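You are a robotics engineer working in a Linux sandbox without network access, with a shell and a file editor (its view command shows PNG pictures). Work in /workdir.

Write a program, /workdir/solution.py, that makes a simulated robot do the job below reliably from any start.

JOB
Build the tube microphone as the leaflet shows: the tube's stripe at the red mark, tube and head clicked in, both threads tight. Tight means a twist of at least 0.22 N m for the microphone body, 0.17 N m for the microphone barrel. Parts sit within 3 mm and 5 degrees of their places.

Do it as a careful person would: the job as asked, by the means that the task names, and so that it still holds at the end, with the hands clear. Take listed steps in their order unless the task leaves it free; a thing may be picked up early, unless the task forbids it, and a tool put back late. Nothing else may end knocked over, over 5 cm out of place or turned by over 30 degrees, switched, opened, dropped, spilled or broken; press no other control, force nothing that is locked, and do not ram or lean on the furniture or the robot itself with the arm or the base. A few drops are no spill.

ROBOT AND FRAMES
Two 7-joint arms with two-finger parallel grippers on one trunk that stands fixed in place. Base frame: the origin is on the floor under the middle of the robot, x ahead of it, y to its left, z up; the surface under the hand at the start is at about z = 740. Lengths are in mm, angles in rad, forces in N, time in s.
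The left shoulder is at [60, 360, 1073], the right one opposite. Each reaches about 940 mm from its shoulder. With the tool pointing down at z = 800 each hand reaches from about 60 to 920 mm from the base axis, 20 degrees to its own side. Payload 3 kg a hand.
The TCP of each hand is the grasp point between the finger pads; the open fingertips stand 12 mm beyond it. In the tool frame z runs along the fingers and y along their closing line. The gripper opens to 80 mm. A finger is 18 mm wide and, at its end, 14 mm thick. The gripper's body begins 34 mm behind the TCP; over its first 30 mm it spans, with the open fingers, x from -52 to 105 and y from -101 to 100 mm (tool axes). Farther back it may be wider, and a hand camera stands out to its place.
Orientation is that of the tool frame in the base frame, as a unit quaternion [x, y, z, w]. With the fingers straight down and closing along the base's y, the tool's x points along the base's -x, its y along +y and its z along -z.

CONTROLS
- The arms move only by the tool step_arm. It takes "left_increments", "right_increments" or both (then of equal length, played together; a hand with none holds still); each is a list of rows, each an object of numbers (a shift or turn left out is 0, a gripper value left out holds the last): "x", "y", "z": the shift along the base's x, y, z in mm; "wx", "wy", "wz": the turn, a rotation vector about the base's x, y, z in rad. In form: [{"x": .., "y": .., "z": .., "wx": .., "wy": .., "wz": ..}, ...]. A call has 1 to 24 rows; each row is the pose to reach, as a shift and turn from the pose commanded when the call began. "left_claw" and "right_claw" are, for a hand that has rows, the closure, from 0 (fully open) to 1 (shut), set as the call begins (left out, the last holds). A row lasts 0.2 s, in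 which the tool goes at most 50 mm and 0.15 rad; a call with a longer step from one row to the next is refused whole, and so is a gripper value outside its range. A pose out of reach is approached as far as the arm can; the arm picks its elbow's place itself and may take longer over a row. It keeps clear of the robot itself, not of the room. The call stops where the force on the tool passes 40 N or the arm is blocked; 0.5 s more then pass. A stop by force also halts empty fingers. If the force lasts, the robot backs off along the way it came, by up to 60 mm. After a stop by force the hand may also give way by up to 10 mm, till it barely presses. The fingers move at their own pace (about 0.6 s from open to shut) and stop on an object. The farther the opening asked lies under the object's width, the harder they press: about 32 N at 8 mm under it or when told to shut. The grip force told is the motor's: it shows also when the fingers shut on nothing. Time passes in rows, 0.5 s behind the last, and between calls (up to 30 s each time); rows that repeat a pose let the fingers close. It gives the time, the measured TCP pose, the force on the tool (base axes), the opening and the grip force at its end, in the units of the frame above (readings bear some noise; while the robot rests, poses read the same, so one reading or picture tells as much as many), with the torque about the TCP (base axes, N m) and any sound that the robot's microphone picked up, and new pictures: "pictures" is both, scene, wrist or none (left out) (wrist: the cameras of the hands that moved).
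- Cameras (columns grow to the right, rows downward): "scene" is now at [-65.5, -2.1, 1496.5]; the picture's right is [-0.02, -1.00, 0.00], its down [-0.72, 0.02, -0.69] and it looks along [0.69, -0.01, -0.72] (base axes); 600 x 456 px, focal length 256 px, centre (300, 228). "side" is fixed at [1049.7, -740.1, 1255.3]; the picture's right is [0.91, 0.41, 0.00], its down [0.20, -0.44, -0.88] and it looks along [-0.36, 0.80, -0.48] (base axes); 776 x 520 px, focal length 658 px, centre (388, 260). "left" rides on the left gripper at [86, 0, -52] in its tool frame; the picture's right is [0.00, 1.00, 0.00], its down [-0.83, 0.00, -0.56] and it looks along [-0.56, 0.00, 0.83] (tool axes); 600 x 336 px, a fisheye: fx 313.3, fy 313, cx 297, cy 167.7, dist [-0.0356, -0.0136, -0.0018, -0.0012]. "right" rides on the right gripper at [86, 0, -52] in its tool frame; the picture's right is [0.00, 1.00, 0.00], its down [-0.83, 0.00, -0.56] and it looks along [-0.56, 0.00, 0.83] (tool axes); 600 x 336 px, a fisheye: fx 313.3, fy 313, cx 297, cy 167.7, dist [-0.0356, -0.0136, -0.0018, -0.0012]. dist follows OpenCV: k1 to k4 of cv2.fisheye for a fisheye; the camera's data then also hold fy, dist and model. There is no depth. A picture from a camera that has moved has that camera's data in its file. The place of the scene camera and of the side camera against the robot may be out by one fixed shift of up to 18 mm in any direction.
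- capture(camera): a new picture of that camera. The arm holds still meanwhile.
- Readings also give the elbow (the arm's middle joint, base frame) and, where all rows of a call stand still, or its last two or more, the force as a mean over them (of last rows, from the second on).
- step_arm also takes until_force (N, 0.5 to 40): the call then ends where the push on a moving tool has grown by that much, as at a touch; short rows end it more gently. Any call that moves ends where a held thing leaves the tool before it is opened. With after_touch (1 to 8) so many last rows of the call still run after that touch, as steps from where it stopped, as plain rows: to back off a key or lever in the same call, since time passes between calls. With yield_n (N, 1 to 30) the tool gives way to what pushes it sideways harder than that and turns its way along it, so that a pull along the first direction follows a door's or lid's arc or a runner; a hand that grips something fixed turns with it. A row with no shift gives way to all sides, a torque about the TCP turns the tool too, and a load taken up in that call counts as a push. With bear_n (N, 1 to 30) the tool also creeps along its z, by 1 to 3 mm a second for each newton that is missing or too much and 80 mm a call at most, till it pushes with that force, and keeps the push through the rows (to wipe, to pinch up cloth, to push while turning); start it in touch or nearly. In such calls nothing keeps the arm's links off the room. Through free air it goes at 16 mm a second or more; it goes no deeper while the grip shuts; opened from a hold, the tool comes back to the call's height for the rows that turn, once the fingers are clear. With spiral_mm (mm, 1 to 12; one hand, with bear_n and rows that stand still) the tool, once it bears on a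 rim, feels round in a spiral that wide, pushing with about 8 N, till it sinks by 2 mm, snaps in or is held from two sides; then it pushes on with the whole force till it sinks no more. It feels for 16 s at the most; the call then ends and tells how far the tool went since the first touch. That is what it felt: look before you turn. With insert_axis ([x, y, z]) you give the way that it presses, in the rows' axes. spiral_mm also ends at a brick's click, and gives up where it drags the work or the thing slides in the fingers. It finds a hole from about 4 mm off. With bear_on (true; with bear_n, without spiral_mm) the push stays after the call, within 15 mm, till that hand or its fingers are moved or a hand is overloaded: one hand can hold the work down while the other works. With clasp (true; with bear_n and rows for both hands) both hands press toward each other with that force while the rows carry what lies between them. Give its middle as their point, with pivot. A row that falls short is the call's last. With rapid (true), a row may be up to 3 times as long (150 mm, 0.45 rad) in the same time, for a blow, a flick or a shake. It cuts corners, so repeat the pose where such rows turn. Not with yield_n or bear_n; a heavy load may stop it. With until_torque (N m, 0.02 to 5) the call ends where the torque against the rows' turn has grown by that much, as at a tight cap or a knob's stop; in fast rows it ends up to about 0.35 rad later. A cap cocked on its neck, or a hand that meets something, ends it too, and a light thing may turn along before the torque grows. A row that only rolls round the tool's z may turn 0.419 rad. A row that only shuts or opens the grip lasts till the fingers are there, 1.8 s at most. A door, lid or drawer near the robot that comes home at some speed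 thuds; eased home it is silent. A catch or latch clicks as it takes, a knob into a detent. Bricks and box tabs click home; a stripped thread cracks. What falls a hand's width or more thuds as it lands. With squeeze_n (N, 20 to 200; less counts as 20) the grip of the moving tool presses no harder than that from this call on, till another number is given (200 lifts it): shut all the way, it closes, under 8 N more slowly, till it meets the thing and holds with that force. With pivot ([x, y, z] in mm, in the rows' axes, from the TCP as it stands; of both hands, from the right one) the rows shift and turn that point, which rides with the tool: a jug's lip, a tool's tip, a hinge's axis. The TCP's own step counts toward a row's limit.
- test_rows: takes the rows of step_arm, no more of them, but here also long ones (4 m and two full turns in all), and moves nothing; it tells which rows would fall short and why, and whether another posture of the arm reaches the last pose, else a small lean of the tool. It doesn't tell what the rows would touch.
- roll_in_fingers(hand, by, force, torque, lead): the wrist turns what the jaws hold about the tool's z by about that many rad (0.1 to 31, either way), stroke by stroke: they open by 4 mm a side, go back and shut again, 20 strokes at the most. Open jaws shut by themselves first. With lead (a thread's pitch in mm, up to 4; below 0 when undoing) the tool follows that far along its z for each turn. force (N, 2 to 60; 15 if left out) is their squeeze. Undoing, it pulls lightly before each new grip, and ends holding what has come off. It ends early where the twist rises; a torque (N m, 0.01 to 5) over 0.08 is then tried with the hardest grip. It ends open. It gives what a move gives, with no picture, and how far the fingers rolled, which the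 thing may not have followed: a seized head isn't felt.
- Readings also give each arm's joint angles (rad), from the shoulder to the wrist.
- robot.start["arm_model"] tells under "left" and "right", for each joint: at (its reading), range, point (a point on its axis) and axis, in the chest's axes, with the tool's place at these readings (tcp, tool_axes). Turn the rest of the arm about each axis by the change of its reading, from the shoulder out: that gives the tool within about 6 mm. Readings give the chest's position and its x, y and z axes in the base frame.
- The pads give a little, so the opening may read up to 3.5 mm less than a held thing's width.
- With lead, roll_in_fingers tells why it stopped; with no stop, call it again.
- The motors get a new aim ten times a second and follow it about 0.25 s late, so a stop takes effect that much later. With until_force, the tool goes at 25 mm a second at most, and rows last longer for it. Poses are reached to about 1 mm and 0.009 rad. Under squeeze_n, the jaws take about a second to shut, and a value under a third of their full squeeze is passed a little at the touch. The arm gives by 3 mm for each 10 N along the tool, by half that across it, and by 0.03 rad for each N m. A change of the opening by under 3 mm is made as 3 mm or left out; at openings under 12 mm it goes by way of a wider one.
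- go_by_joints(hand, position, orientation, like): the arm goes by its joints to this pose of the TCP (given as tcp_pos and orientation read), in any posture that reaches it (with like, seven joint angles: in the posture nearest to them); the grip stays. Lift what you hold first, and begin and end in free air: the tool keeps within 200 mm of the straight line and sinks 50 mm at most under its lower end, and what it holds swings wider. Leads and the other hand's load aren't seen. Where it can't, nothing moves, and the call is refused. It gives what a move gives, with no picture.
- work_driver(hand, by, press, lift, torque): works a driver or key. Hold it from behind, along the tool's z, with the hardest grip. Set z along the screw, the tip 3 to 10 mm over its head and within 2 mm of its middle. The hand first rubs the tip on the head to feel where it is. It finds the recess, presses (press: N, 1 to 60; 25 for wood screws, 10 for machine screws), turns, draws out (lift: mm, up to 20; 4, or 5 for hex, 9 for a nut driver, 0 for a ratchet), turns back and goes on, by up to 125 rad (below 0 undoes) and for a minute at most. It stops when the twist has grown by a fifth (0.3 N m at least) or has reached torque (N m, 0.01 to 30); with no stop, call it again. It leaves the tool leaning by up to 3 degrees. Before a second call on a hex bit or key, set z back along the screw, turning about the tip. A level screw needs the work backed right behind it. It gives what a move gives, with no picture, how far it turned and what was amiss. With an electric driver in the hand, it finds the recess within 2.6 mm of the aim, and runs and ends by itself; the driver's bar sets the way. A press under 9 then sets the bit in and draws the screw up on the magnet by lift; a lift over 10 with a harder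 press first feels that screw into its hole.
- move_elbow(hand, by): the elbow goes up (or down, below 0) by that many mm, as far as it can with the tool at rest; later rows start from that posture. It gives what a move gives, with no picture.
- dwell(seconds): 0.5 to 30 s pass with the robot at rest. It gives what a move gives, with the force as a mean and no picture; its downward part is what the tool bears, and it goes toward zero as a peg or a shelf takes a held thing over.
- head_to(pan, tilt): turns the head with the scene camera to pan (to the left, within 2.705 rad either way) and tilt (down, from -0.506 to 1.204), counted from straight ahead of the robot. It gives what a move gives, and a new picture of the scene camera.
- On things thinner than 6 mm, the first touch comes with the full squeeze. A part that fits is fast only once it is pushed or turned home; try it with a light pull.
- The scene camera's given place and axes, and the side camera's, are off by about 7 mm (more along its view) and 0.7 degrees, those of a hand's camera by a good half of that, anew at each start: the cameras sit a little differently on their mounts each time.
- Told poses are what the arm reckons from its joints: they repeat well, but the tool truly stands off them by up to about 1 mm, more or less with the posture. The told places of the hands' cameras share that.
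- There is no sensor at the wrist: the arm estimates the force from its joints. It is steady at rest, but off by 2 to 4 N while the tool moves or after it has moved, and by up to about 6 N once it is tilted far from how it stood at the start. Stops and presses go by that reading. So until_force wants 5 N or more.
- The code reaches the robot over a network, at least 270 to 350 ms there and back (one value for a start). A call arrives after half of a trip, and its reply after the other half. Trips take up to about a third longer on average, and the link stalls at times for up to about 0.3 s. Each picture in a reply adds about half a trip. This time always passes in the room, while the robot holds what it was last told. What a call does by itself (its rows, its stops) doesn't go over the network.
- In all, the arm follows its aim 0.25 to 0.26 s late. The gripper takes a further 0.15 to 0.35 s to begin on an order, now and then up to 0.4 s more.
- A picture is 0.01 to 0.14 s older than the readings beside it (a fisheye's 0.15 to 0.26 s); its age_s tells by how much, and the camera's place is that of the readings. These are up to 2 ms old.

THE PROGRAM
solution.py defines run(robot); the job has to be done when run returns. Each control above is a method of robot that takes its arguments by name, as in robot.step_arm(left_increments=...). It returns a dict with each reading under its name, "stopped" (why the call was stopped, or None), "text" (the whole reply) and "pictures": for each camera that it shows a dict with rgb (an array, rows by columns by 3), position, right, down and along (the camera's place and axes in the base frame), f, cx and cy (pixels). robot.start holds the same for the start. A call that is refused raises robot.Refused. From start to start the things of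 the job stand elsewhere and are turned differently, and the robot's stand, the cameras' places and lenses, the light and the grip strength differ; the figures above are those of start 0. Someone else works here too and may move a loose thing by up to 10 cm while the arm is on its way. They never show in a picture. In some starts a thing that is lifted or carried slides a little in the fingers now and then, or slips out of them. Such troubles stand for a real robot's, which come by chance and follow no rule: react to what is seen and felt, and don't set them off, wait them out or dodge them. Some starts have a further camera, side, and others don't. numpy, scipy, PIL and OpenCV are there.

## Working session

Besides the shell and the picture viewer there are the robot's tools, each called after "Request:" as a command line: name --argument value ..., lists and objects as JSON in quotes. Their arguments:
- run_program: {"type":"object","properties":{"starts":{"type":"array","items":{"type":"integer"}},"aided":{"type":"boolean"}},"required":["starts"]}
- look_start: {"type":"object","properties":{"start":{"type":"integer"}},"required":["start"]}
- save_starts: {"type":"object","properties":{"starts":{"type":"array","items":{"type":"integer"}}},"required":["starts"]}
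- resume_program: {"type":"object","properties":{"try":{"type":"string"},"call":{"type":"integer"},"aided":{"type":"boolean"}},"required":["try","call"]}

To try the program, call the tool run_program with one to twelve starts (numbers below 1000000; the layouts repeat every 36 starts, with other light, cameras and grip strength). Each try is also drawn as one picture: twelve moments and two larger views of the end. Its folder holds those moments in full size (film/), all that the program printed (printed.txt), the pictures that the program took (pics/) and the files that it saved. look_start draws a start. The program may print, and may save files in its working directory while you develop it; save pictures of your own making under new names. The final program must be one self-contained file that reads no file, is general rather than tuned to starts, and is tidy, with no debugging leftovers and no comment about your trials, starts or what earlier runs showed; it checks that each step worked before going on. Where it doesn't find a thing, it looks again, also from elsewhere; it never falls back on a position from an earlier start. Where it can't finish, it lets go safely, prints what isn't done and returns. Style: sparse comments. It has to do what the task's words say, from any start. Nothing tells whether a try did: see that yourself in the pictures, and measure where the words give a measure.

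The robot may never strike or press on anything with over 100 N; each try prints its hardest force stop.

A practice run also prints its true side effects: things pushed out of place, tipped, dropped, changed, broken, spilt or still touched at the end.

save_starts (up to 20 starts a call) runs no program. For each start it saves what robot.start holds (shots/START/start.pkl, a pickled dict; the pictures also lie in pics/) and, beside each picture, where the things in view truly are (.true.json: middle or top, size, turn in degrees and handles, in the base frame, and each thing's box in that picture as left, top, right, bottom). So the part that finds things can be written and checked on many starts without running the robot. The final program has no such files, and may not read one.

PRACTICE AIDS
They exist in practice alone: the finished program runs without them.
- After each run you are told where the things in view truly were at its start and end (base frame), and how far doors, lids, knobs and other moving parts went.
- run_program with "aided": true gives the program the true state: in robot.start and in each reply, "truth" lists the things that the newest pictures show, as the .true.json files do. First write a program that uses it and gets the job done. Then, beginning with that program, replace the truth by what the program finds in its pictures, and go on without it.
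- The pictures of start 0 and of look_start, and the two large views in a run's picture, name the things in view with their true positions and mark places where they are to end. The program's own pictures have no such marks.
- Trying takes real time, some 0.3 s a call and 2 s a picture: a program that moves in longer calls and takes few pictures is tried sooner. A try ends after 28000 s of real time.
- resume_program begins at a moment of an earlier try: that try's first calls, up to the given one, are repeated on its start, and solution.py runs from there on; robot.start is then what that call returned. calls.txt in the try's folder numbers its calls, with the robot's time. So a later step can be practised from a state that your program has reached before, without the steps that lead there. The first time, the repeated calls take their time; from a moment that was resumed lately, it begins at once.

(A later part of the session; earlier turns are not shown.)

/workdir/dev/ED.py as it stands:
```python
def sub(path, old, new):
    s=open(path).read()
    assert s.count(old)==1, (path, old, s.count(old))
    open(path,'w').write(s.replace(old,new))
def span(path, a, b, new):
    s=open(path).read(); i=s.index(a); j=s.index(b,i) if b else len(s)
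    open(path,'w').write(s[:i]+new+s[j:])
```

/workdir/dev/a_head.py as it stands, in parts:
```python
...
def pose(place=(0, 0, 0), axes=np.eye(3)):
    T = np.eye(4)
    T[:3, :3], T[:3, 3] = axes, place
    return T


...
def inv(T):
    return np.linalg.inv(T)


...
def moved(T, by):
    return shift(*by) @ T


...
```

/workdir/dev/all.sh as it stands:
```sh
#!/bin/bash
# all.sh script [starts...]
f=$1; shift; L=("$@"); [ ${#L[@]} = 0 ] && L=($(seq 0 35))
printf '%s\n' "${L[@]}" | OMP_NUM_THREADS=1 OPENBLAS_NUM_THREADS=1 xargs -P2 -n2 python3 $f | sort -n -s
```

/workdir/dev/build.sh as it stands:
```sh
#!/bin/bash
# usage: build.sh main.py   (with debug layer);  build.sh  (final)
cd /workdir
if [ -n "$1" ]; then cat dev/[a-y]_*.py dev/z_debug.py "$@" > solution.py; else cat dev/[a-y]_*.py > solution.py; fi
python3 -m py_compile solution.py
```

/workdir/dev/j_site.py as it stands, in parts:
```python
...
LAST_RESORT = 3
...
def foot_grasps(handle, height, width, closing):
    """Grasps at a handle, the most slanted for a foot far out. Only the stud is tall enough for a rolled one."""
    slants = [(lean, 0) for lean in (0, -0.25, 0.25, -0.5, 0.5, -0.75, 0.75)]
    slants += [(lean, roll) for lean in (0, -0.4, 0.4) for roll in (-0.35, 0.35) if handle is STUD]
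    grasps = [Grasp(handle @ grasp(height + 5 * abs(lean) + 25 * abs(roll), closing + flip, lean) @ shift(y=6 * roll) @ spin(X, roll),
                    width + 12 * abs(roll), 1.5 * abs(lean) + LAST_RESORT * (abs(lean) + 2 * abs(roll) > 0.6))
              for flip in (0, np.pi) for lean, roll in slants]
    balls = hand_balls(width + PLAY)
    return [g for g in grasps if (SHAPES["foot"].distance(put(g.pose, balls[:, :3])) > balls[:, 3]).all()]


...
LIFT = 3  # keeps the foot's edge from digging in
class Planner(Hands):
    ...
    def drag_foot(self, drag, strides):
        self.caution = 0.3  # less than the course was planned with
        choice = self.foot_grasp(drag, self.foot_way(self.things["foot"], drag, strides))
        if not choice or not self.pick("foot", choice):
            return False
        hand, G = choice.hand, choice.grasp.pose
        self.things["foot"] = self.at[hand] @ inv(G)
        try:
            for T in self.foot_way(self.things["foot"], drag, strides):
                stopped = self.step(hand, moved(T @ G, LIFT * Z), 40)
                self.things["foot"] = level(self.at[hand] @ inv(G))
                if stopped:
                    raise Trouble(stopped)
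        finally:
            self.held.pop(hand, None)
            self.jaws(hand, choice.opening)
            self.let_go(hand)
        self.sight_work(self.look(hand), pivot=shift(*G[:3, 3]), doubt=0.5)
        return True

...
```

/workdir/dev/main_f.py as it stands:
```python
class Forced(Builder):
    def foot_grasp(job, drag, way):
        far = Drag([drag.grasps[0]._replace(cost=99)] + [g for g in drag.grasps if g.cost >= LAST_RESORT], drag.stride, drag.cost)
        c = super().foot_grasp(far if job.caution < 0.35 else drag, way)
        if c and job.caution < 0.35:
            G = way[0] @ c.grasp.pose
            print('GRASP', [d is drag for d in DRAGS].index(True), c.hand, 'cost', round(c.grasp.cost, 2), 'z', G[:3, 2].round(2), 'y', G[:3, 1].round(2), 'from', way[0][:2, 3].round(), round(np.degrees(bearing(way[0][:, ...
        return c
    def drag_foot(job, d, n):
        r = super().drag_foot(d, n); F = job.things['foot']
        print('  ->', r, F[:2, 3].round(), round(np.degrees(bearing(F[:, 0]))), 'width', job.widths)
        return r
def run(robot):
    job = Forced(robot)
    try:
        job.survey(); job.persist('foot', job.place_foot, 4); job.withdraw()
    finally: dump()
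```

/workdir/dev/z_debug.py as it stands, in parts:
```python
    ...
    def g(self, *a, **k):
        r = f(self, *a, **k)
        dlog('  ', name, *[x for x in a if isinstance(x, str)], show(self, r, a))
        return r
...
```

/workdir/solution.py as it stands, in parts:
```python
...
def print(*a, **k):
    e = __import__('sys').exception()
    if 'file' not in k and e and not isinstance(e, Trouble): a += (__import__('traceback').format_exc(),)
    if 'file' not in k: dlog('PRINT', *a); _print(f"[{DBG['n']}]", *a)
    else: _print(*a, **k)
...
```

```bash
cd /workdir/dev; grep -E "^\[(3[5-9]|4[0-5])\]" ../runs/078_start4/log.txt | grep -v " fit " | cut -c1-260; grep -E "step_arm" ../runs/078_start4/log.txt | sed -n '14,45p' | cut -c1-200
```

```text
[35] t94 capture left  {} -> [772.7 133.5 818.2] F [-0.9 -0.5  0.3] M [-0.06  0.15  0.15] w 26.1 0.0 
[35]    sight_work [816.88 110.88 739.9 ] hd -10 tilt 0 None
[36] t96 step_arm left [ 0.53 -0.02 -0.1  -0.   -0.    0.  ] {} -> [773.4 133.5 818.8] F [-1.  -0.8 -0.4] M [-0.15  0.1   0.16] w 26.1 0.1 
[37] t97 step_arm left [0. 0. 0. 0. 0. 0.] {} -> [773.4 133.4 818.8] F [-1.  -0.7 -0.3] M [-0.13  0.11  0.15] w 26.1 0.0 
[38] t98 step_arm left [  4.14  -6.28 -12.98   0.     0.     0.  ] {} -> [777.  127.2 805.6] F [-1.7 -0.7  0.1] M [0.01 0.1  0.23] w 26.1 0.1 
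[39] t100 step_arm left [  6.91 -10.46 -21.63   0.     0.     0.  ] {'until_force': 12} -> [784.2 116.7 783.4] F [-1.5 -0.5  0. ] M [0.   0.01 0.13] w 26.1 0.1 
[40] t102 step_arm left [0. 0. 0. 0. 0. 0.] {'left_claw': 0.97} -> [784.  116.5 783.9] F [-1.  -1.2  0.2] M [0.06 0.58 0.16] w 12.8 43.5 
[41] t103 step_arm left [0. 0. 3. 0. 0. 0.] {} -> [784.  116.5 784. ] F [ 2.5 -2.  -5.1] M [0.04 0.59 0.18] w 12.8 42.9 
[42] t104 step_arm left [-17.74   3.04  -0.     0.     0.     0.  ] {} -> [771.8 121.7 789.4] F [12.  -2.2 -0.4] M [0.16 0.16 0.11] w 11.0 38.1 
[43] t106 step_arm left [-17.74   3.04  -0.     0.     0.     0.  ] {} -> [751.7 124.9 792.2] F [-1.8 -0.3 -1. ] M [ 0.15 -0.05  0.19] w 2.1 0.0  stopped in row 3 (left hand): the held thing left the tool; 
[44] t108 step_arm left [0. 0. 0. 0. 0. 0.] {'left_claw': 0.68} -> [751.8 124.8 792.3] F [-1.5 -0.5 -1.3] M [ 0.12 -0.05  0.19] w 26.1 0.1 
[45] t110 step_arm left [-17.68  24.93  51.63   0.     0.     0.  ] {} -> [733.3 149.6 843.7] F [-0.6 -0.6  0.2] M [0.11 0.17 0.09] w 26.1 0.1 
[45] PRINT Trouble with the foot: the foot has slipped out of the fingers.
[44] t108 step_arm left [0. 0. 0. 0. 0. 0.] {'left_claw': 0.68} -> [751.8 124.8 792.3] F [-1.5 -0.5 -1.3] M [ 0.12 -0.05  0.19] w 26.1 0.1 
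[45] t110 step_arm left [-17.68  24.93  51.63   0.     0.     0.  ] {} -> [733.3 149.6 843.7] F [-0.6 -0.6  0.2] M [0.11 0.17 0.09] w 26.1 0.1 
[46] t111 step_arm left [-14.73  20.77  43.03   0.     0.     0.  ] {} -> [718.7 170.6 886.7] F [ 0.3 -1.5 -0.1] M [0.16 0.26 0.07] w 26.1 0.1 
[71] t170 step_arm left [0. 0. 0. 0. 0. 0.] {'left_claw': 0.47} -> [ 399.9  519.7 1129.7] F [0.1 0.1 0.6] M [-0.01  0.2  -0.03] w 42.1 0.1 
[75] t178 step_arm left [-1.34 -1.33 -0.32  0.   -0.    0.  ] {} -> [794.1 113.  836.2] F [-1.7 -0.7  2.1] M [ 0.04  0.27 -0.08] w 42.1 0.1 
[76] t179 step_arm left [ 26.89  -4.48 -29.27   0.     0.     0.  ] {} -> [820.9 108.8 807.1] F [-2.2 -2.2  1.6] M [-0.03  0.04  0.03] w 42.1 0.1 
[78] t181 step_arm left [ 0.5   0.21  0.45 -0.    0.    0.  ] {} -> [822.5 109.3 807.8] F [-2.1 -1.4  1.4] M [-0.01  0.09 -0.14] w 42.1 0.1 
[79] t182 step_arm left [0. 0. 0. 0. 0. 0.] {} -> [822.3 109.1 807.4] F [-2.3 -1.5  1.2] M [ 0.    0.07 -0.12] w 42.1 0.2 
[80] t183 step_arm left [ 10.09  -1.66 -10.98   0.     0.     0.  ] {} -> [831.7 107.1 795.5] F [-2.5 -2.3  1.9] M [0.1  0.1  0.08] w 42.1 0.0 
[81] t185 step_arm left [ 16.81  -2.77 -18.29   0.     0.     0.  ] {'until_force': 12} -> [848.9 104.4 776.8] F [-0.5 -2.2  1.7] M [-0.02  0.17  0.07] w 42.1 0.1 
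[82] t187 step_arm left [0. 0. 0. 0. 0. 0.] {'left_claw': 0.82} -> [849.2 104.6 777.2] F [ 0.3 -1.2  3.2] M [ 0.07  0.61 -0.2 ] w 26.0 43.3 
[83] t188 step_arm left [ 0.  0.  3. -0. -0. -0.] {} -> [849.2 104.6 777.2] F [ 1.7 -2.  -3.3] M [ 0.03  0.49 -0.31] w 26.0 42.7 
[84] t190 step_arm left [ 1.64 18.58 -0.    0.    0.    0.15] {} -> [851.4 122.5 777.6] F [-0.9 -3.5 -9.1] M [-0.15 -0.18 -0.07] w 26.0 42.4 
[85] t191 step_arm left [-1.15 18.62  0.    0.    0.    0.15] {} -> [850.3 141.5 778. ] F [ 2.1 -2.6 -7.4] M [-0.08  0.15 -0.29] w 26.0 43.5 
[86] t194 step_arm left [0. 0. 0. 0. 0. 0.] {'left_claw': 0.47} -> [850.3 141.7 778.1] F [ 0.6 -2.   3.4] M [-0.09  0.39 -0.05] w 42.0 0.2 
[87] t195 step_arm left [-40.52  -5.58  43.9    0.     0.     0.  ] {} -> [808.7 135.6 823.9] F [ 0.1 -0.7  1.2] M [ 0.13  0.17 -0.15] w 42.0 0.1 
[89] t197 step_arm left [0. 0. 0. 0. 0. 0.] {'left_claw': 0.57} -> [808.7 135.5 824. ] F [ 0.1 -0.7  1.4] M [ 0.13  0.19 -0.09] w 34.0 0.0 
[94] t207 step_arm left [-0.17  0.08  0.03 -0.   -0.   -0.  ] {} -> [842.6 195.7 835.8] F [-1.7  0.1 -1.3] M [-0.22  0.21  0.3 ] w 34.0 0.1 
[95] t208 step_arm left [  3.72 -27.01 -29.27   0.     0.     0.  ] {} -> [846.2 168.9 806.7] F [-1.8  0.3 -0.1] M [-0.12  0.24  0.23] w 34.0 0.1 
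[97] t210 step_arm left [-0.11 -0.03  0.57  0.    0.    0.  ] {} -> [846.2 169.3 807.4] F [-1.9 -0.1 -0.8] M [-0.08  0.26  0.24] w 34.0 0.0 
[98] t211 step_arm left [0. 0. 0. 0. 0. 0.] {} -> [846.1 169.2 807.3] F [-2.   0.  -0.8] M [-0.08  0.25  0.24] w 34.0 0.0 
[99] t212 step_arm left [  1.44 -10.12 -10.98   0.     0.     0.  ] {} -> [848.1 159.1 796.8] F [-1.2 -0.5  0.3] M [-0.06  0.22  0.28] w 34.0 0.1 
[100] t214 step_arm left [  2.4  -16.87 -18.29   0.     0.     0.  ] {'until_force': 12} -> [850.1 142.1 777.9] F [-2.2 -0.2 -1.1] M [0.   0.14 0.46] w 34.0 0.0 
[101] t216 step_arm left [0. 0. 0. 0. 0. 0.] {'left_claw': 0.93} -> [849.9 142.1 777.9] F [-0.8 -0.3 -1.4] M [-0.08  0.28  0.4 ] w 18.0 42.7 
[102] t217 step_arm left [ 0.  0.  3. -0. -0. -0.] {} -> [849.9 142.1 777.9] F [ 2.2 -0.7 -6.4] M [-0.1   0.13  0.49] w 18.0 43.5 
[103] t218 step_arm left [-17.82  -2.54   0.     0.     0.     0.  ] {} -> [834.  141.5 778.3] F [ 8.4  1.2 -6.6] M [0.06 0.37 0.2 ] w 18.0 42.8 
[104] t220 step_arm left [-17.82  -2.54   0.     0.     0.     0.  ] {} -> [816.4 139.5 778.8] F [ 8.8  1.8 -6.4] M [-0.15  0.53  0.06] w 18.0 43.1 
[105] t221 step_arm left [-17.82  -2.54   0.     0.     0.     0.  ] {} -> [798.4 136.8 779. ] F [ 8.2  1.7 -7.3] M [-0.17  0.53  0.09] w 17.9 43.0 
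[106] t223 step_arm left [0. 0. 0. 0. 0. 0.] {'left_claw': 0.57} -> [798.4 136.9 779. ] F [-0.1 -0.5 -2.3] M [-0.11  0.33  0.27] w 33.9 0.0 
[107] t225 step_arm left [-5.76 40.49 43.9   0.    0.    0.  ] {} -> [790.1 174.7 824.5] F [-2.2 -0.6 -1.2] M [-0.04  0.08  0.32] w 33.9 0.1 
```

```bash
cd /workdir/dev; python3 - <<'EOF'
from ED import *
sub('j_site.py','25 * abs(roll), closing','20 * abs(roll), closing')
sub('j_site.py','''        self.things["foot"] = self.at[hand] @ inv(G)
        try:''','''        self.things["foot"] = self.at[hand] @ inv(G)
        lift = LIFT if abs(G[2, 1]) < 0.1 else -1  # rolled fingers would ride up the stud
        try:''')
sub('j_site.py','moved(T @ G, LIFT * Z), 40)','moved(T @ G, lift * Z), 40)')
sub('main_f.py',"if g.cost >= LAST_RESORT]","if g.cost >= LAST_RESORT and (abs(g.pose[2, 1]) > 0.1 or g.width > 15)]")
EOF
./build.sh dev/main_f.py; grep -E "Ss-|St" /tmp/foot_base.txt | head -0; FOOT=1 timeout 550 ./all.sh mock.py 4 9 10 18 19 20 21 24 26 30 32 35
```

```text
 4 48 111 d21.3(4s) | Ss-2 | Bt-8 | d4.0(25s) | Bs+3 | d1.0(15s) | St-1 | Bt-3 | d0.0(2s)
 9 9 60 d21.9(7s) | Bt-5 | Bs+3 | d0.0(1s)
10 3 27 d0.0(2s)
18 9 39 d20.0(6s) | Bt-4 | d0.0(2s)
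19 11 41 d20.0(7s) | Bt+4 | d1.0(2s)
20 9 56 d23.0(3s) | Bt+1 | Bs+5 | d2.0(5s)
21 13 54 d2.0(10s) | Bs-1 | Bt-7 | d1.0(2s)
24 44 36 d20.0(14s) | Ss-2 | d2.0(29s)
26 19 57 d2.0(16s) | Bt-2 | St-7 | d1.0(2s)
30 10 42 d20.0(8s) | Bs-1 | d2.0(2s)
32 8 52 d21.5(4s) | Bt-10 | d3.0(3s)
35 11 48 d2.0(8s) | St-8 | d0.0(2s)
```

Request:
run_program --starts '[4,24,26,35]'

```text
start 4: the program ran to its end; ended at 149 s after 48 calls; force stops 0; side effects: none; picture: runs/079_start4/film.png
truly, at the start (base frame, mm): microphone foot middle [816.0, 110.0, 762.0], turned -10.0 degrees; shock washer middle [566.0, -84.0, 747.0], turned -119.0 degrees; tube damper ring middle [519.0, 222.0, 746.0], turned -53.0 degrees; pop shield middle [590.0, 432.0, 852.0], turned 90.0 degrees; microphone body middle [783.0, -122.0, 764.0], turned 177.0 degrees; microphone tube middle [765.0, 266.0, 756.0], turned 137.0 degrees; microphone barrel middle [625.0, 90.0, 766.0], turned -77.0 degrees; capsule head middle [508.0, 360.0, 765.0], turned 168.0 degrees; leaflet middle [365.0, 48.0, 873.0], turned 90.0 degrees
truly, at the end (base frame, mm): microphone foot middle [788.0, 113.0, 762.0], turned -9.0 degrees; shock washer middle [566.0, -84.0, 747.0], turned -119.0 degrees; tube damper ring middle [519.0, 222.0, 746.0], turned -53.0 degrees; pop shield middle [590.0, 432.0, 852.0], turned 90.0 degrees; microphone body middle [783.0, -122.0, 764.0], turned 177.0 degrees; microphone tube middle [765.0, 266.0, 756.0], turned 137.0 degrees; microphone barrel middle [625.0, 90.0, 766.0], turned -77.0 degrees; capsule head middle [508.0, 360.0, 765.0], turned 168.0 degrees; drum head middle [440.0, -555.0, 809.0], turned -90.0 degrees
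[29] GRASP 6 left cost 3.6 z [ 0.28 -0.42 -0.87] y [ 0.95 -0.02  0.32] from [816. 111.] -9 to [781. 117.] -9
[46]   -> True [789. 115.] -9 width {'left': 13.3}
[46]   -> False [789. 115.] -9 width {'left': 13.3}
[46]   -> False [789. 115.] -9 width {'left': 13.3}
[46]   -> False [789. 115.] -9 width {'left': 13.3}
[46]   -> False [789. 115.] -9 width {'left': 13.3}
[46]   -> False [789. 115.] -9 width {'left': 13.3}
[48] calls 48 real 307

start 24: the program ran to its end; ended at 548 s after 198 calls; force stops 0; side effects: none; picture: runs/079_start24/film.png
truly, at the start (base frame, mm): microphone foot middle [792.0, -191.0, 762.0], turned 19.0 degrees; shock washer middle [825.0, -336.0, 747.0], turned -93.0 degrees; tube damper ring middle [845.0, -63.0, 746.0], turned -17.0 degrees; pop shield middle [640.0, 282.0, 852.0], turned 90.0 degrees; microphone body middle [618.0, -91.0, 764.0], turned -171.0 degrees; microphone tube middle [626.0, 43.0, 756.0], turned -70.0 degrees; microphone barrel middle [608.0, -335.0, 766.0], turned -39.0 degrees; capsule head middle [805.0, 47.0, 765.0], turned -112.0 degrees; leaflet middle [405.0, -92.0, 873.0], turned 91.0 degrees; drum head middle [490.0, -705.0, 809.0], turned -90.0 degrees
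truly, at the end (base frame, mm): microphone foot middle [632.0, -195.0, 762.0], turned 19.0 degrees; shock washer middle [825.0, -336.0, 747.0], turned -93.0 degrees; tube damper ring middle [845.0, -63.0, 746.0], turned -17.0 degrees; pop shield middle [640.0, 282.0, 852.0], turned 90.0 degrees; microphone body middle [618.0, -91.0, 764.0], turned -171.0 degrees; microphone tube middle [626.0, 43.0, 756.0], turned -70.0 degrees; microphone barrel middle [608.0, -335.0, 766.0], turned -39.0 degrees; capsule head middle [805.0, 47.0, 765.0], turned -112.0 degrees; drum head middle [490.0, -705.0, 809.0], turned -90.0 degrees
[26] GRASP 6 right cost 3.0 z [ 0.32  0.11 -0.94] y [-0.89 -0.3  -0.34] from [ 795. -192.] 19 to [ 760. -203.] 19
[43]   -> True [ 766. -199.] 19 width {'right': 14.2}
[43] GRASP 4 right cost 3.0 z [ 0.11 -0.32 -0.94] y [ 0.31 -0.89  0.34] from [ 766. -199.] 19 to [ 760. -170.] 5
[60]   -> True [ 760. -175.] 12 width {'right': 14.4}
[60] GRASP 2 right cost 4.12 z [-0.15  0.67 -0.73] y [0.98 0.21 0.  ] from [ 760. -175.] 12 to [ 619. -206.] 12
[66] Trouble with the foot: the foot isn't where it was.
[95] GRASP 4 right cost 3.0 z [-0.07  0.34 -0.94] y [ 0.2  -0.92 -0.34] from [ 690. -207.] 12 to [ 688. -193.] 5
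[112]   -> True [ 689. -198.] 9 width {'right': 14.2}
[112] GRASP 2 right cost 4.12 z [-0.1   0.67 -0.73] y [0.99 0.15 0.  ] from [ 689. -198.] 9 to [ 618. -209.] 9
[132]   -> True [ 620. -209.] 9 width {'right': 18.0}
[132] GRASP 1 right cost 99 z [ 0.  0. -1.] y [-0.16  0.99 -0.  ] from [ 620. -209.] 9 to [ 618. -198.] 18
[149]   -> True [ 619. -199.] 18 width {'right': 25.9}
[149] GRASP 3 right cost 4.12 z [-0.21  0.65 -0.73] y [ 0.95  0.31 -0.  ] from [ 619. -199.] 18 to [ 636. -193.] 18
[166]   -> True [ 633. -195.] 18 width {'right': 18.0}
[166] GRASP 2 right cost 4.12 z [-0.21  0.65 -0.73] y [0.95 0.31 0.  ] from [ 633. -195.] 18 to [ 616. -200.] 18
[181]   -> True [ 617. -200.] 19 width {'right': 18.0}
[181] GRASP 3 right cost 4.12 z [-0.22  0.65 -0.73] y [0.95 0.32 0.  ] from [ 617. -200.] 19 to [ 634. -194.] 19
[196]   -> True [ 632. -194.] 19 width {'right': 18.0}
[198] calls 198 real 768

start 26: the program ran to its end; ended at 165 s after 73 calls; force stops 0; side effects: none; picture: runs/079_start26/film.png
truly, at the start (base frame, mm): microphone foot middle [769.0, 127.0, 762.0], turned 130.0 degrees; shock washer middle [587.0, 22.0, 747.0], turned -63.0 degrees; tube damper ring middle [576.0, 169.0, 746.0], turned -105.0 degrees; pop shield middle [590.0, 482.0, 852.0], turned 90.0 degrees; microphone body middle [663.0, -23.0, 764.0], turned -16.0 degrees; microphone tube middle [559.0, 249.0, 756.0], turned -152.0 degrees; microphone barrel middle [856.0, -88.0, 766.0], turned 15.0 degrees; capsule head middle [759.0, 441.0, 765.0], turned -25.0 degrees; leaflet middle [380.0, 106.0, 873.0], turned 86.0 degrees; drum head middle [440.0, -505.0, 809.0], turned -90.0 degrees
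truly, at the end (base frame, mm): microphone foot middle [660.0, 123.0, 762.0], turned 88.0 degrees; shock washer middle [587.0, 22.0, 747.0], turned -63.0 degrees; tube damper ring middle [576.0, 169.0, 746.0], turned -105.0 degrees; pop shield middle [590.0, 482.0, 852.0], turned 90.0 degrees; microphone body middle [663.0, -23.0, 764.0], turned -16.0 degrees; microphone tube middle [559.0, 249.0, 756.0], turned -152.0 degrees; microphone barrel middle [856.0, -88.0, 766.0], turned 15.0 degrees; capsule head middle [759.0, 441.0, 765.0], turned -25.0 degrees; drum head middle [440.0, -505.0, 809.0], turned -90.0 degrees; drum shell middle [495.0, -790.0, 790.0], turned -90.0 degrees
[29] GRASP 0 left cost 4.12 z [ 0.44 -0.52 -0.73] y [-0.77 -0.64  0.  ] from [769. 126.] 130 to [778. 133.] 121
[46]   -> True [779. 131.] 121 width {'left': 25.9}
[46] GRASP 4 left cost 3.0 z [ 0.29  0.18 -0.94] y [0.8  0.49 0.34] from [779. 131.] 121 to [667. 124.] 66
[71]   -> True [660. 122.] 87 width {'left': 14.1}
[73] calls 73 real 215

start 35: the program ran to its end; ended at 183 s after 83 calls; force stops 0; side effects: none; picture: runs/079_start35/film.png
truly, at the start (base frame, mm): microphone foot middle [771.0, -119.0, 762.0], turned 102.0 degrees; shock washer middle [658.0, 162.0, 747.0], turned 23.0 degrees; tube damper ring middle [572.0, 256.0, 746.0], turned -87.0 degrees; pop shield middle [590.0, 482.0, 852.0], turned 90.0 degrees; microphone body middle [804.0, 154.0, 764.0], turned 98.0 degrees; microphone tube middle [843.0, 228.0, 756.0], turned -109.0 degrees; microphone barrel middle [620.0, 55.0, 766.0], turned 108.0 degrees; capsule head middle [648.0, 261.0, 765.0], turned -85.0 degrees; leaflet middle [356.0, 76.0, 873.0], turned 91.0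 degrees; drum head middle [440.0, -505.0, 809.0], turned -90.0 degrees
truly, at the end (base frame, mm): microphone foot middle [593.0, -119.0, 762.0], turned 129.0 degrees; shock washer middle [658.0, 162.0, 747.0], turned 23.0 degrees; tube damper ring middle [572.0, 256.0, 746.0], turned -87.0 degrees; pop shield middle [590.0, 482.0, 852.0], turned 90.0 degrees; microphone body middle [804.0, 154.0, 764.0], turned 98.0 degrees; microphone tube middle [843.0, 228.0, 756.0], turned -109.0 degrees; microphone barrel middle [620.0, 55.0, 766.0], turned 108.0 degrees; capsule head middle [648.0, 261.0, 765.0], turned -85.0 degrees; drum head middle [440.0, -505.0, 809.0], turned -90.0 degrees; drum shell middle [495.0, -790.0, 790.0], turned -90.0 degrees
[29] GRASP 4 right cost 3.0 z [ 0.34  0.07 -0.94] y [-0.92 -0.19 -0.34] from [ 773. -120.] 102 to [676. -99.] 54
[55]   -> True [ 667. -108.] 69 width {'right': 14.6}
[55] GRASP 1 right cost 4.12 z [ 0.25  0.64 -0.73] y [ 0.93 -0.36  0.  ] from [ 667. -108.] 69 to [ 596. -120.] 129
[80]   -> True [ 595. -120.] 129 width {'right': 25.8}
[83] calls 83 real 238
```

```bash
cd /workdir/dev; ./build.sh; diff solution_final076.py ../solution.py; python3 - <<'EOF'
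import ast,re,collections
src=open('/workdir/solution.py').read(); t=ast.parse(src)
names=[]
for n in ast.walk(t):
    if isinstance(n,(ast.FunctionDef,ast.ClassDef)): names.append(n.name)
for n in t.body:
    if isinstance(n,ast.Assign):
        for x in n.targets: names+= [y.id for y in ast.walk(x) if isinstance(y,ast.Name)]
    if isinstance(n,(ast.Import,ast.ImportFrom)): names+=[a.asname or a.name for a in n.names]
c=collections.Counter(re.findall(r'\w+',src))
print('unused:',[n for n in names if c[n]<2])
for f in ast.walk(t):
    if isinstance(f,ast.FunctionDef):
        st={x.id for x in ast.walk(f) if isinstance(x,ast.Name) and isinstance(x.ctx,ast.Store)}|{a.arg for a in f.args.args}
        ld={x.id for x in ast.walk(f) if isinstance(x,ast.Name) and isinstance(x.ctx,ast.Load)}
        u=st-ld-{'_','self'}
        if u: print(f.name,u)
print('longest line',max(map(len,src.split('\n'))), sum(len(l)>130 for l in src.split('\n')))
EOF
```

```text
92,95d91
< def blend(A, B, share):
<     return pose(A[:3, 3] + share * (B[:3, 3] - A[:3, 3]), turn(share * rotvec(B[:3, :3] @ A[:3, :3].T)) @ A[:3, :3])
< 
< 
1647a1644
> LAST_RESORT = 3
1655,1656c1652,1659
<     return [Grasp(handle @ grasp(height + 5 * abs(lean), closing + flip, lean), width, 1.5 * abs(lean))
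<             for flip in (0, np.pi) for lean in (0, -0.25, 0.25, -0.5, 0.5)]
---
>     """Grasps at a handle, the most slanted for a foot far out. Only the stud is tall enough for a rolled one."""
>     slants = [(lean, 0) for lean in (0, -0.25, 0.25, -0.5, 0.5, -0.75, 0.75)]
>     slants += [(lean, roll) for lean in (0, -0.4, 0.4) for roll in (-0.35, 0.35) if handle is STUD]
>     grasps = [Grasp(handle @ grasp(height + 5 * abs(lean) + 20 * abs(roll), closing + flip, lean) @ shift(y=6 * roll) @ spin(X, roll),
>                     width + 12 * abs(roll), 1.5 * abs(lean) + LAST_RESORT * (abs(lean) + 2 * abs(roll) > 0.6))
>               for flip in (0, np.pi) for lean, roll in slants]
>     balls = hand_balls(width + PLAY)
>     return [g for g in grasps if (SHAPES["foot"].distance(put(g.pose, balls[:, :3])) > balls[:, 3]).all()]
1722c1725,1726
<         paths = [[*backed(way[0] @ g.pose, 80, 0), *way[2::2] @ g.pose, *backed(way[-1] @ g.pose, 0, 60)] for g in drag.grasps]
---
>         grasps = [g for g in drag.grasps if g.cost < LAST_RESORT or self.caution < 0.5]
>         paths = [[*backed(way[0] @ g.pose, 80, 0), *way[2::2] @ g.pose, *backed(way[-1] @ g.pose, 0, 60)] for g in grasps]
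1726c1730
<                         for score, g, q in zip(scores, drag.grasps, postures) if score > -np.inf]
---
>                         for score, g, q in zip(scores, grasps, postures) if score > -np.inf]
1755c1759
<         for caution, enough in ((1.0, needed), (0.5, needed + 3)):
---
>         for caution, enough in ((1.0, needed), (0.5, needed + 3), (0.4, 19)):
1769a1774
>         lift = LIFT if abs(G[2, 1]) < 0.1 else -1  # rolled fingers would ride up the stud
1772c1777
<                 stopped = self.step(hand, moved(T @ G, LIFT * Z), 40)
---
>                 stopped = self.step(hand, moved(T @ G, lift * Z), 40)
unused: ['run']
outline {'eye'}
outline {'step', 'eye'}
outline {'eye'}
guesses {'score'}
set_on {'grip'}
longest line 136 7
```

```bash
cd /workdir/dev; (time ./all.sh mock.py) > /tmp/mock_all.txt 2>&1; cut -c1-170 /tmp/mock_all.txt
```

```text
Still running in the background as job /tmp/bash_jobs.1000/42d4790c6626 (pid 28215).
```

```bash
ls /tmp/bash_jobs.1000/42d4790c6626; cat /tmp/bash_jobs.1000/42d4790c6626/rc 2>/dev/null; cut -c1-170 /tmp/mock_all.txt; pgrep -af mock.py
```

```text
pid
rc
stderr
stdout
waiter
0
 0 26 274 d23.0(8s) | Bs+5 | d1.0(3s) | fetch head
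 1 24 272 d22.9(7s) | Bt-2 | Bs+3 | d0.0(2s)
 2 16 238 d0.0(2s)
 3 35 298 d23.0(5s) | Bs+5 | Bt-2 | d2.0(12s) | Bt-2 | Bs+12 | d0.0(2s)
 4 97 342 d21.3(7s) | Ss-2 | Bt-8 | d4.0(37s) | Bs+3 | d1.0(23s) | St-1 | Bt-3 | d0.0(3s)
 5 20 252 d1.0(2s) | fetch head
 6 17 234 d0.0(3s)
 7 16 227 d0.0(2s)
 8 18 233 d0.0(3s)
 9 36 273 d21.9(12s) | Bt-5 | Bs+3 | d0.0(3s)
10 17 243 d0.0(3s)
11 16 235 d0.0(2s)
12 27 266 d1.0(6s) | fetch head
13 21 229 d0.0(3s)
14 16 235 d0.0(2s)
15 67 342 d22.3(21s) | Bt-4 | d4.0(14s) | fetch washer | fetch body | fetch tube | fetch head
16 65 318 d20.0(17s) | Bt-10 | Bs-7 | d2.0(27s) | fetch head | pass shield
17 23 247 d0.0(3s)
18 33 249 d20.0(11s) | Bt-4 | d0.0(3s)
19 35 275 d20.0(15s) | Bt+4 | d1.0(2s) | fetch barrel
20 29 305 d23.0(4s) | Bt+1 | Bs+5 | d2.0(6s) | fetch tube | fetch head
21 57 274 d2.0(19s) | Bs-1 | Bt-7 | d1.0(3s) | nudge tube [  0. -42.] | daring tube
22 22 259 d2.0(2s) | daring tube | fetch head
23 19 248 d0.0(2s)
24 102 289 d20.0(23s) | Ss-2 | d2.0(56s) | fetch barrel | pass shield
25 21 256 d1.0(3s) | fetch head
26 54 283 d2.0(29s) | Bt-2 | St-7 | d1.0(3s) | fetch barrel
27 21 239 d0.0(3s)
28 26 232 d0.0(5s)
29 30 267 d20.0(8s) | St+3 | Bt-2 | d0.0(4s)
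30 39 297 d20.0(17s) | Bs-1 | d2.0(2s) | fetch tube | fetch head
31 43 251 d1.0(18s) | Bs+2 | d0.0(3s)
32 37 325 d21.5(5s) | Bt-10 | d3.0(6s) | fetch body | fetch tube | fetch head
33 17 234 d0.0(2s)
34 19 245 d1.0(4s) | fetch tube
35 28 264 d2.0(12s) | St-8 | d0.0(3s)

real	10m25.882s
user	15m43.190s
sys	0m10.408s
```

```bash
cd /workdir/dev; cat e_find.py; awk 'length>130{print FILENAME": "FNR": "length}' [a-k]_*.py
```

```text
# ---------------------------------------------------------------- finding things by their colours

# Middle and spread of brightness, redness and blueness, as logarithms against the lit mat.
COLOURS = {
    "mat": ((-0.2, 0.0, 0.02), (0.6, 0.07, 0.08)),
    "black": ((-0.7, 0.22, 0.06), (0.45, 0.08, 0.09)),
    "steel": ((-0.1, 0.2, 0.14), (0.75, 0.11, 0.12)),
    "white": ((0.35, 0.24, 0.2), (0.45, 0.09, 0.13)),
    "brass": ((-0.2, 0.33, -0.25), (0.6, 0.14, 0.2)),
    "brown": ((-0.5, 0.47, -0.02), (0.5, 0.15, 0.1)),
    "red": ((-0.4, 1.0, -0.02), (0.7, 0.33, 0.2)),
    "wood": ((0.1, 0.38, -0.07), (0.45, 0.09, 0.09)),
}
TONES = np.array([[1 / 3, 1, 0.073], [1 / 3, -1, -0.927], [1 / 3, 0, 1.073]], np.float32)
CELL = 4.0


def mat_colour(views):
    logs = np.concatenate([view.logs.reshape(-1, 3) for view in views])
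    green = logs @ (-1, 2, -1)
    return np.median(logs[green > np.percentile(green, 70)], axis=0)


def likeness(view, colour):
    middle, spread = np.array(COLOURS[colour], np.float32)
    misfit = ((((view.logs - view.cast) @ TONES - middle) / spread) ** 2).sum(-1)
    return 1 / (1 + (misfit / 2.2) ** 2)


def light_at(view, place):
    """The mat's colour in the light around this place."""
    tones = (sample(view.logs, view.project(circle(45, TABLE, 2)[0] + (*place[:2], 0))) - view.cast) @ TONES
    green = np.linalg.norm(tones[:, 1:], axis=1) < 0.12
    return view.cast + (min(np.median(tones[green, 0]) + 0.2, 0) if green.sum() > 10 else 0)


def uncovered(view, things):
    """A picture that is 1 where neither the things nor the hand are seen."""
    mask = view.within(np.indices(view.size).T).astype(np.float32).copy()
    for T, shape in [*things, *view.blockers]:
        for solid in shape.solids:
            points = put(inv(view.T) @ T, solid.outline(put(inv(T), view.eye), 6)[0])
            points = points[points[:, 2] > 5]
            if len(points) > 2:
                cv2.fillConvexPoly(mask, cv2.convexHull(view.pixels(points).round().astype(np.int32)), 0)
    return mask


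def stencil(name, rest):
    """Points by colour on the top of a resting thing, and on the mat around it."""
    step = EXTENT[name] / 22
    span = np.arange(-26, 27) * step
    ys = span[span < -20] if name == "leaflet" else span  # the leaflet hides what is behind it
    grid = np.stack(np.meshgrid(span, ys, np.arange(rest[2, 3] + EXTENT[name], 0, -step / 2), indexing="ij"), -1)
    distances = np.array([solid.distance(put(inv(rest), grid)) for solid in SHAPES[name].solids])
    inside = distances.min(0) < step / 4
    covered = inside.any(2).astype(np.uint8)
    i, j = np.nonzero(covered)
    k = inside.argmax(2)[i, j]
    colours = np.array([getattr(solid, "colour", "") for solid in SHAPES[name].solids])[distances[:, i, j, k].argmin(0)]
    marks = {colour: grid[i, j, k][colours == colour] for colour in sorted(set(colours) - {""})}
    away = cv2.distanceTransform(1 - covered, cv2.DIST_L2, 5) * step
    marks["mat"] = grid[:, :, -1][abs(away - 6 - step) <= step / 2]
    random = np.random.default_rng(0)
    return {colour: random.permutation(points)[:40] for colour, points in marks.items()}


class Search:
    """Looks for one thing in some views, leaving out what the others cover. A perched thing rests or leans on the foot."""

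    def __init__(self, name, views, others, perched=False):
        self.name, self.views, self.others, self.perched = name, views, others, perched
        stand_ins = {SHAPES["leaflet"]: EASEL, SHAPES["foot"]: FITTINGS if perched else SHAPES["foot"]}
        covers = [(T, stand_ins.get(shape, shape)) for T, shape in others]
        self.masks, self.pictures = [uncovered(view, covers) for view in views], {}

    def presence(self, colour, points):
        if colour not in self.pictures:
            colours = ("mat", "black") if self.perched and colour == "mat" else (colour,)
            self.pictures[colour] = [np.dstack([np.max([likeness(view, each) for each in colours], axis=0) * mask, mask])
                                     for view, mask in zip(self.views, self.masks)]
        total = sum(sample(picture, view.project(points)) for view, picture in zip(self.views, self.pictures[colour]))
        return (total[..., 0] + (0.12 if colour == "mat" else 0.01)) / (total[..., 1] + 0.2)

    def match(self, T):
        """How well the colours agree with the thing resting at this pose."""
        base = shift(*T[:2, 3], TABLE)
        marks = {colour: put(base, points) for colour, points in stencil(self.name, inv(base) @ T).items()}
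        if len(self.views) == 1:
            marks = {colour: points[seen(points + 2 * Z, self.views[0].eye, [(T, SHAPES[self.name])])]
                     for colour, points in marks.items()}
        shares = [self.presence(colour, points).mean() for colour, points in marks.items() if len(points)]
        return np.prod(shares) ** (1 / len(shares))

    def guesses(self, rest, low, high):
        margin = int(1.25 * EXTENT[self.name] / CELL) + 1
        xs, ys = (np.arange(a - margin * CELL, b + margin * CELL, CELL) for a, b in zip(low, high))
        ground = np.stack(np.meshgrid(xs, ys, [TABLE], indexing="ij"), -1)[:, :, 0]
        nx, ny, storey = len(xs) - 2 * margin, len(ys) - 2 * margin, max(6, EXTENT[self.name] / 14)
        headings = np.linspace(0, 2 * np.pi, 1 if self.name in ROUND and abs(rest[2, 2]) > 0.99 else 48, endpoint=False)
        marks, scores = stencil(self.name, rest), np.ones((len(headings), nx, ny), np.float32)
        for colour, points in marks.items():
            levels = np.round(points[:, 2] / storey)
            layers = {level: self.presence(colour, ground + level * storey * Z) for level in set(levels)}
            for score, heading in zip(scores, headings):
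                cells = np.round(put(spin(Z, heading), points)[:, :2] / CELL).astype(int).clip(-margin, margin) + margin
                score *= sum(layers[level][i:i + nx, j:j + ny] for (i, j), level in zip(cells, levels)) / len(points)
        for _ in range(4):
            k, i, j = np.unravel_index(scores.argmax(), scores.shape)
            place = shift(xs[i + margin], ys[j + margin], TABLE)
            yield scores[k, i, j] ** (1 / len(marks)), place @ spin(Z, headings[k]) @ rest
            scores[abs(wrap(headings - headings[k])) < 0.7, max(i - 7, 0):i + 8, max(j - 7, 0):j + 8] = 0

    def pivot(self, T):
        return pose(put(T, MIDDLE.get(self.name, 0) * Z), turn(Z * bearing(T[:, 2])))

    def swung(self, T, count):
        swings = np.linspace(0, 2 * np.pi, count if abs(T[2, 2]) < 0.99 else 1, endpoint=False)
        return [self.pivot(T) @ spin(Z, swing) @ inv(self.pivot(T)) @ T for swing in swings]

    def settle(self, T):
        """The pose near T that fits the edges, and its quality."""
        freedom = (0.01, 1e-4, 1e-4) if abs(T[2, 2]) > 0.99 else WOBBLE.get(self.name, (0.7, 1e-4, 0.01))
        freedom = (4, 0.12, 0.12) if self.perched else freedom
        T, share = fit(SHAPES[self.name], T, self.views, (4, 4, *freedom, 0.15), self.pivot(T), self.others)
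        match = self.match(T) * (self.name != "head" or T[2, 2] < 0.5)  # else its stem would be in the table
        return T, np.sqrt(match * share * (share if len(self.views) == 1 else match))  # close up, edges tell more

    def best(self, low=(280, -680), high=(1020, 680)):
        rests = [moved(rest, rise * Z) for rest in RESTS[self.name] for rise in ((9, PLATE) if self.perched else (0,))]
        guesses = sorted((guess for rest in rests for guess in self.guesses(rest, low, high)), key=lambda guess: -guess[0])
        results = [self.settle(T) for score, T in guesses[:6] if score > 0.75 * guesses[0][0]]
        for count in (12, 2):
            results += [self.settle(T) for T in self.swung(max(results, key=second)[0], count)]
        T, quality = max(results, key=second)
        if self.name == "foot":  # only the edges of its small fittings tell one end from the other
            T = max(T @ ENDS, key=lambda T: fit(FITTINGS, T, self.views, (1, 1, 0.01, 1e-4, 1e-4, 0.01), others=self.others)[1])
        if self.name == "shield":  # the hoop tells nothing of which way the stem lies
            stems = [fit(STEM, T, self.views, (3, 3, 3, 1e-4, 0.07, 0.12), self.pivot(T), self.others) for T in self.swung(T, 24)]
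            return self.settle(max(stems, key=second)[0])
        return T, quality


# ---------------------------------------------------------------- the cameras' mounts

def pads(opening):
    corners = np.array([(9, 2, 9), (9, 9.4, 9.1), (9, 9.5, -5.2), (-9, 8.9, -5.7), (-9, 0.5, -5.7), (-9, 0.5, 0.8)])
    corners[:, 1] += opening / 2
    return Group(Drawing([corners, corners * (1, -1, 1)]))


def rough_mount(views):
    """The shift of a hand's camera that lays the outline of the dark finger pads on the pictures."""
    points, tangents = pads(views[0].opening).outline(None, 1.5)
    shifts = np.stack(np.meshgrid(*[np.arange(-15, 15.1, 0.75)] * 3), -1).reshape(-1, 1, 3)
    ahead, along = (views[0].pixels(put(inv(CAMERA), p)) for p in (points, points + 0.1 * tangents))
    inward = unit(along - ahead) @ [[0, 1], [-1, 0]] * np.sign(points[:, 1:2])
    uv = views[0].pixels(put(inv(CAMERA), points) - shifts)
    grey = np.mean([view.logs.mean(-1) for view in views], axis=0)
    steps = sample(grey, uv - 2 * inward) - sample(grey, uv + 2 * inward)
    return pose(shifts[np.clip(steps, -0.3, 0.6).mean(1).argmax(), 0])


def find_mount(views, things=()):
    """Sets the mount of a hand's camera from its open pads, and from upright things given as (pose, shape)."""
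    bare = [View(view.picture, rough_mount(views) if not things else view.mount) for view in views[:2]]
    sightings = [[pads(view.opening), view.tool, [0.01] * 3 + [1e-4] * 3, [same]] for view, same in zip(views, bare)]
    sightings += [[shape, T, (5, 5, 0.01, 1e-4, 1e-4, 0.1), views] for T, shape in things]
    mount = calibrate(sightings, (5, 4, 3, 2, 2))
    for view in views:
        view.mount = mount
    return mount
g_rig.py: 180: 136
i_hands.py: 16: 134
i_hands.py: 227: 131
j_site.py: 22: 134
j_site.py: 82: 131
k_build.py: 153: 134
k_build.py: 296: 133
```

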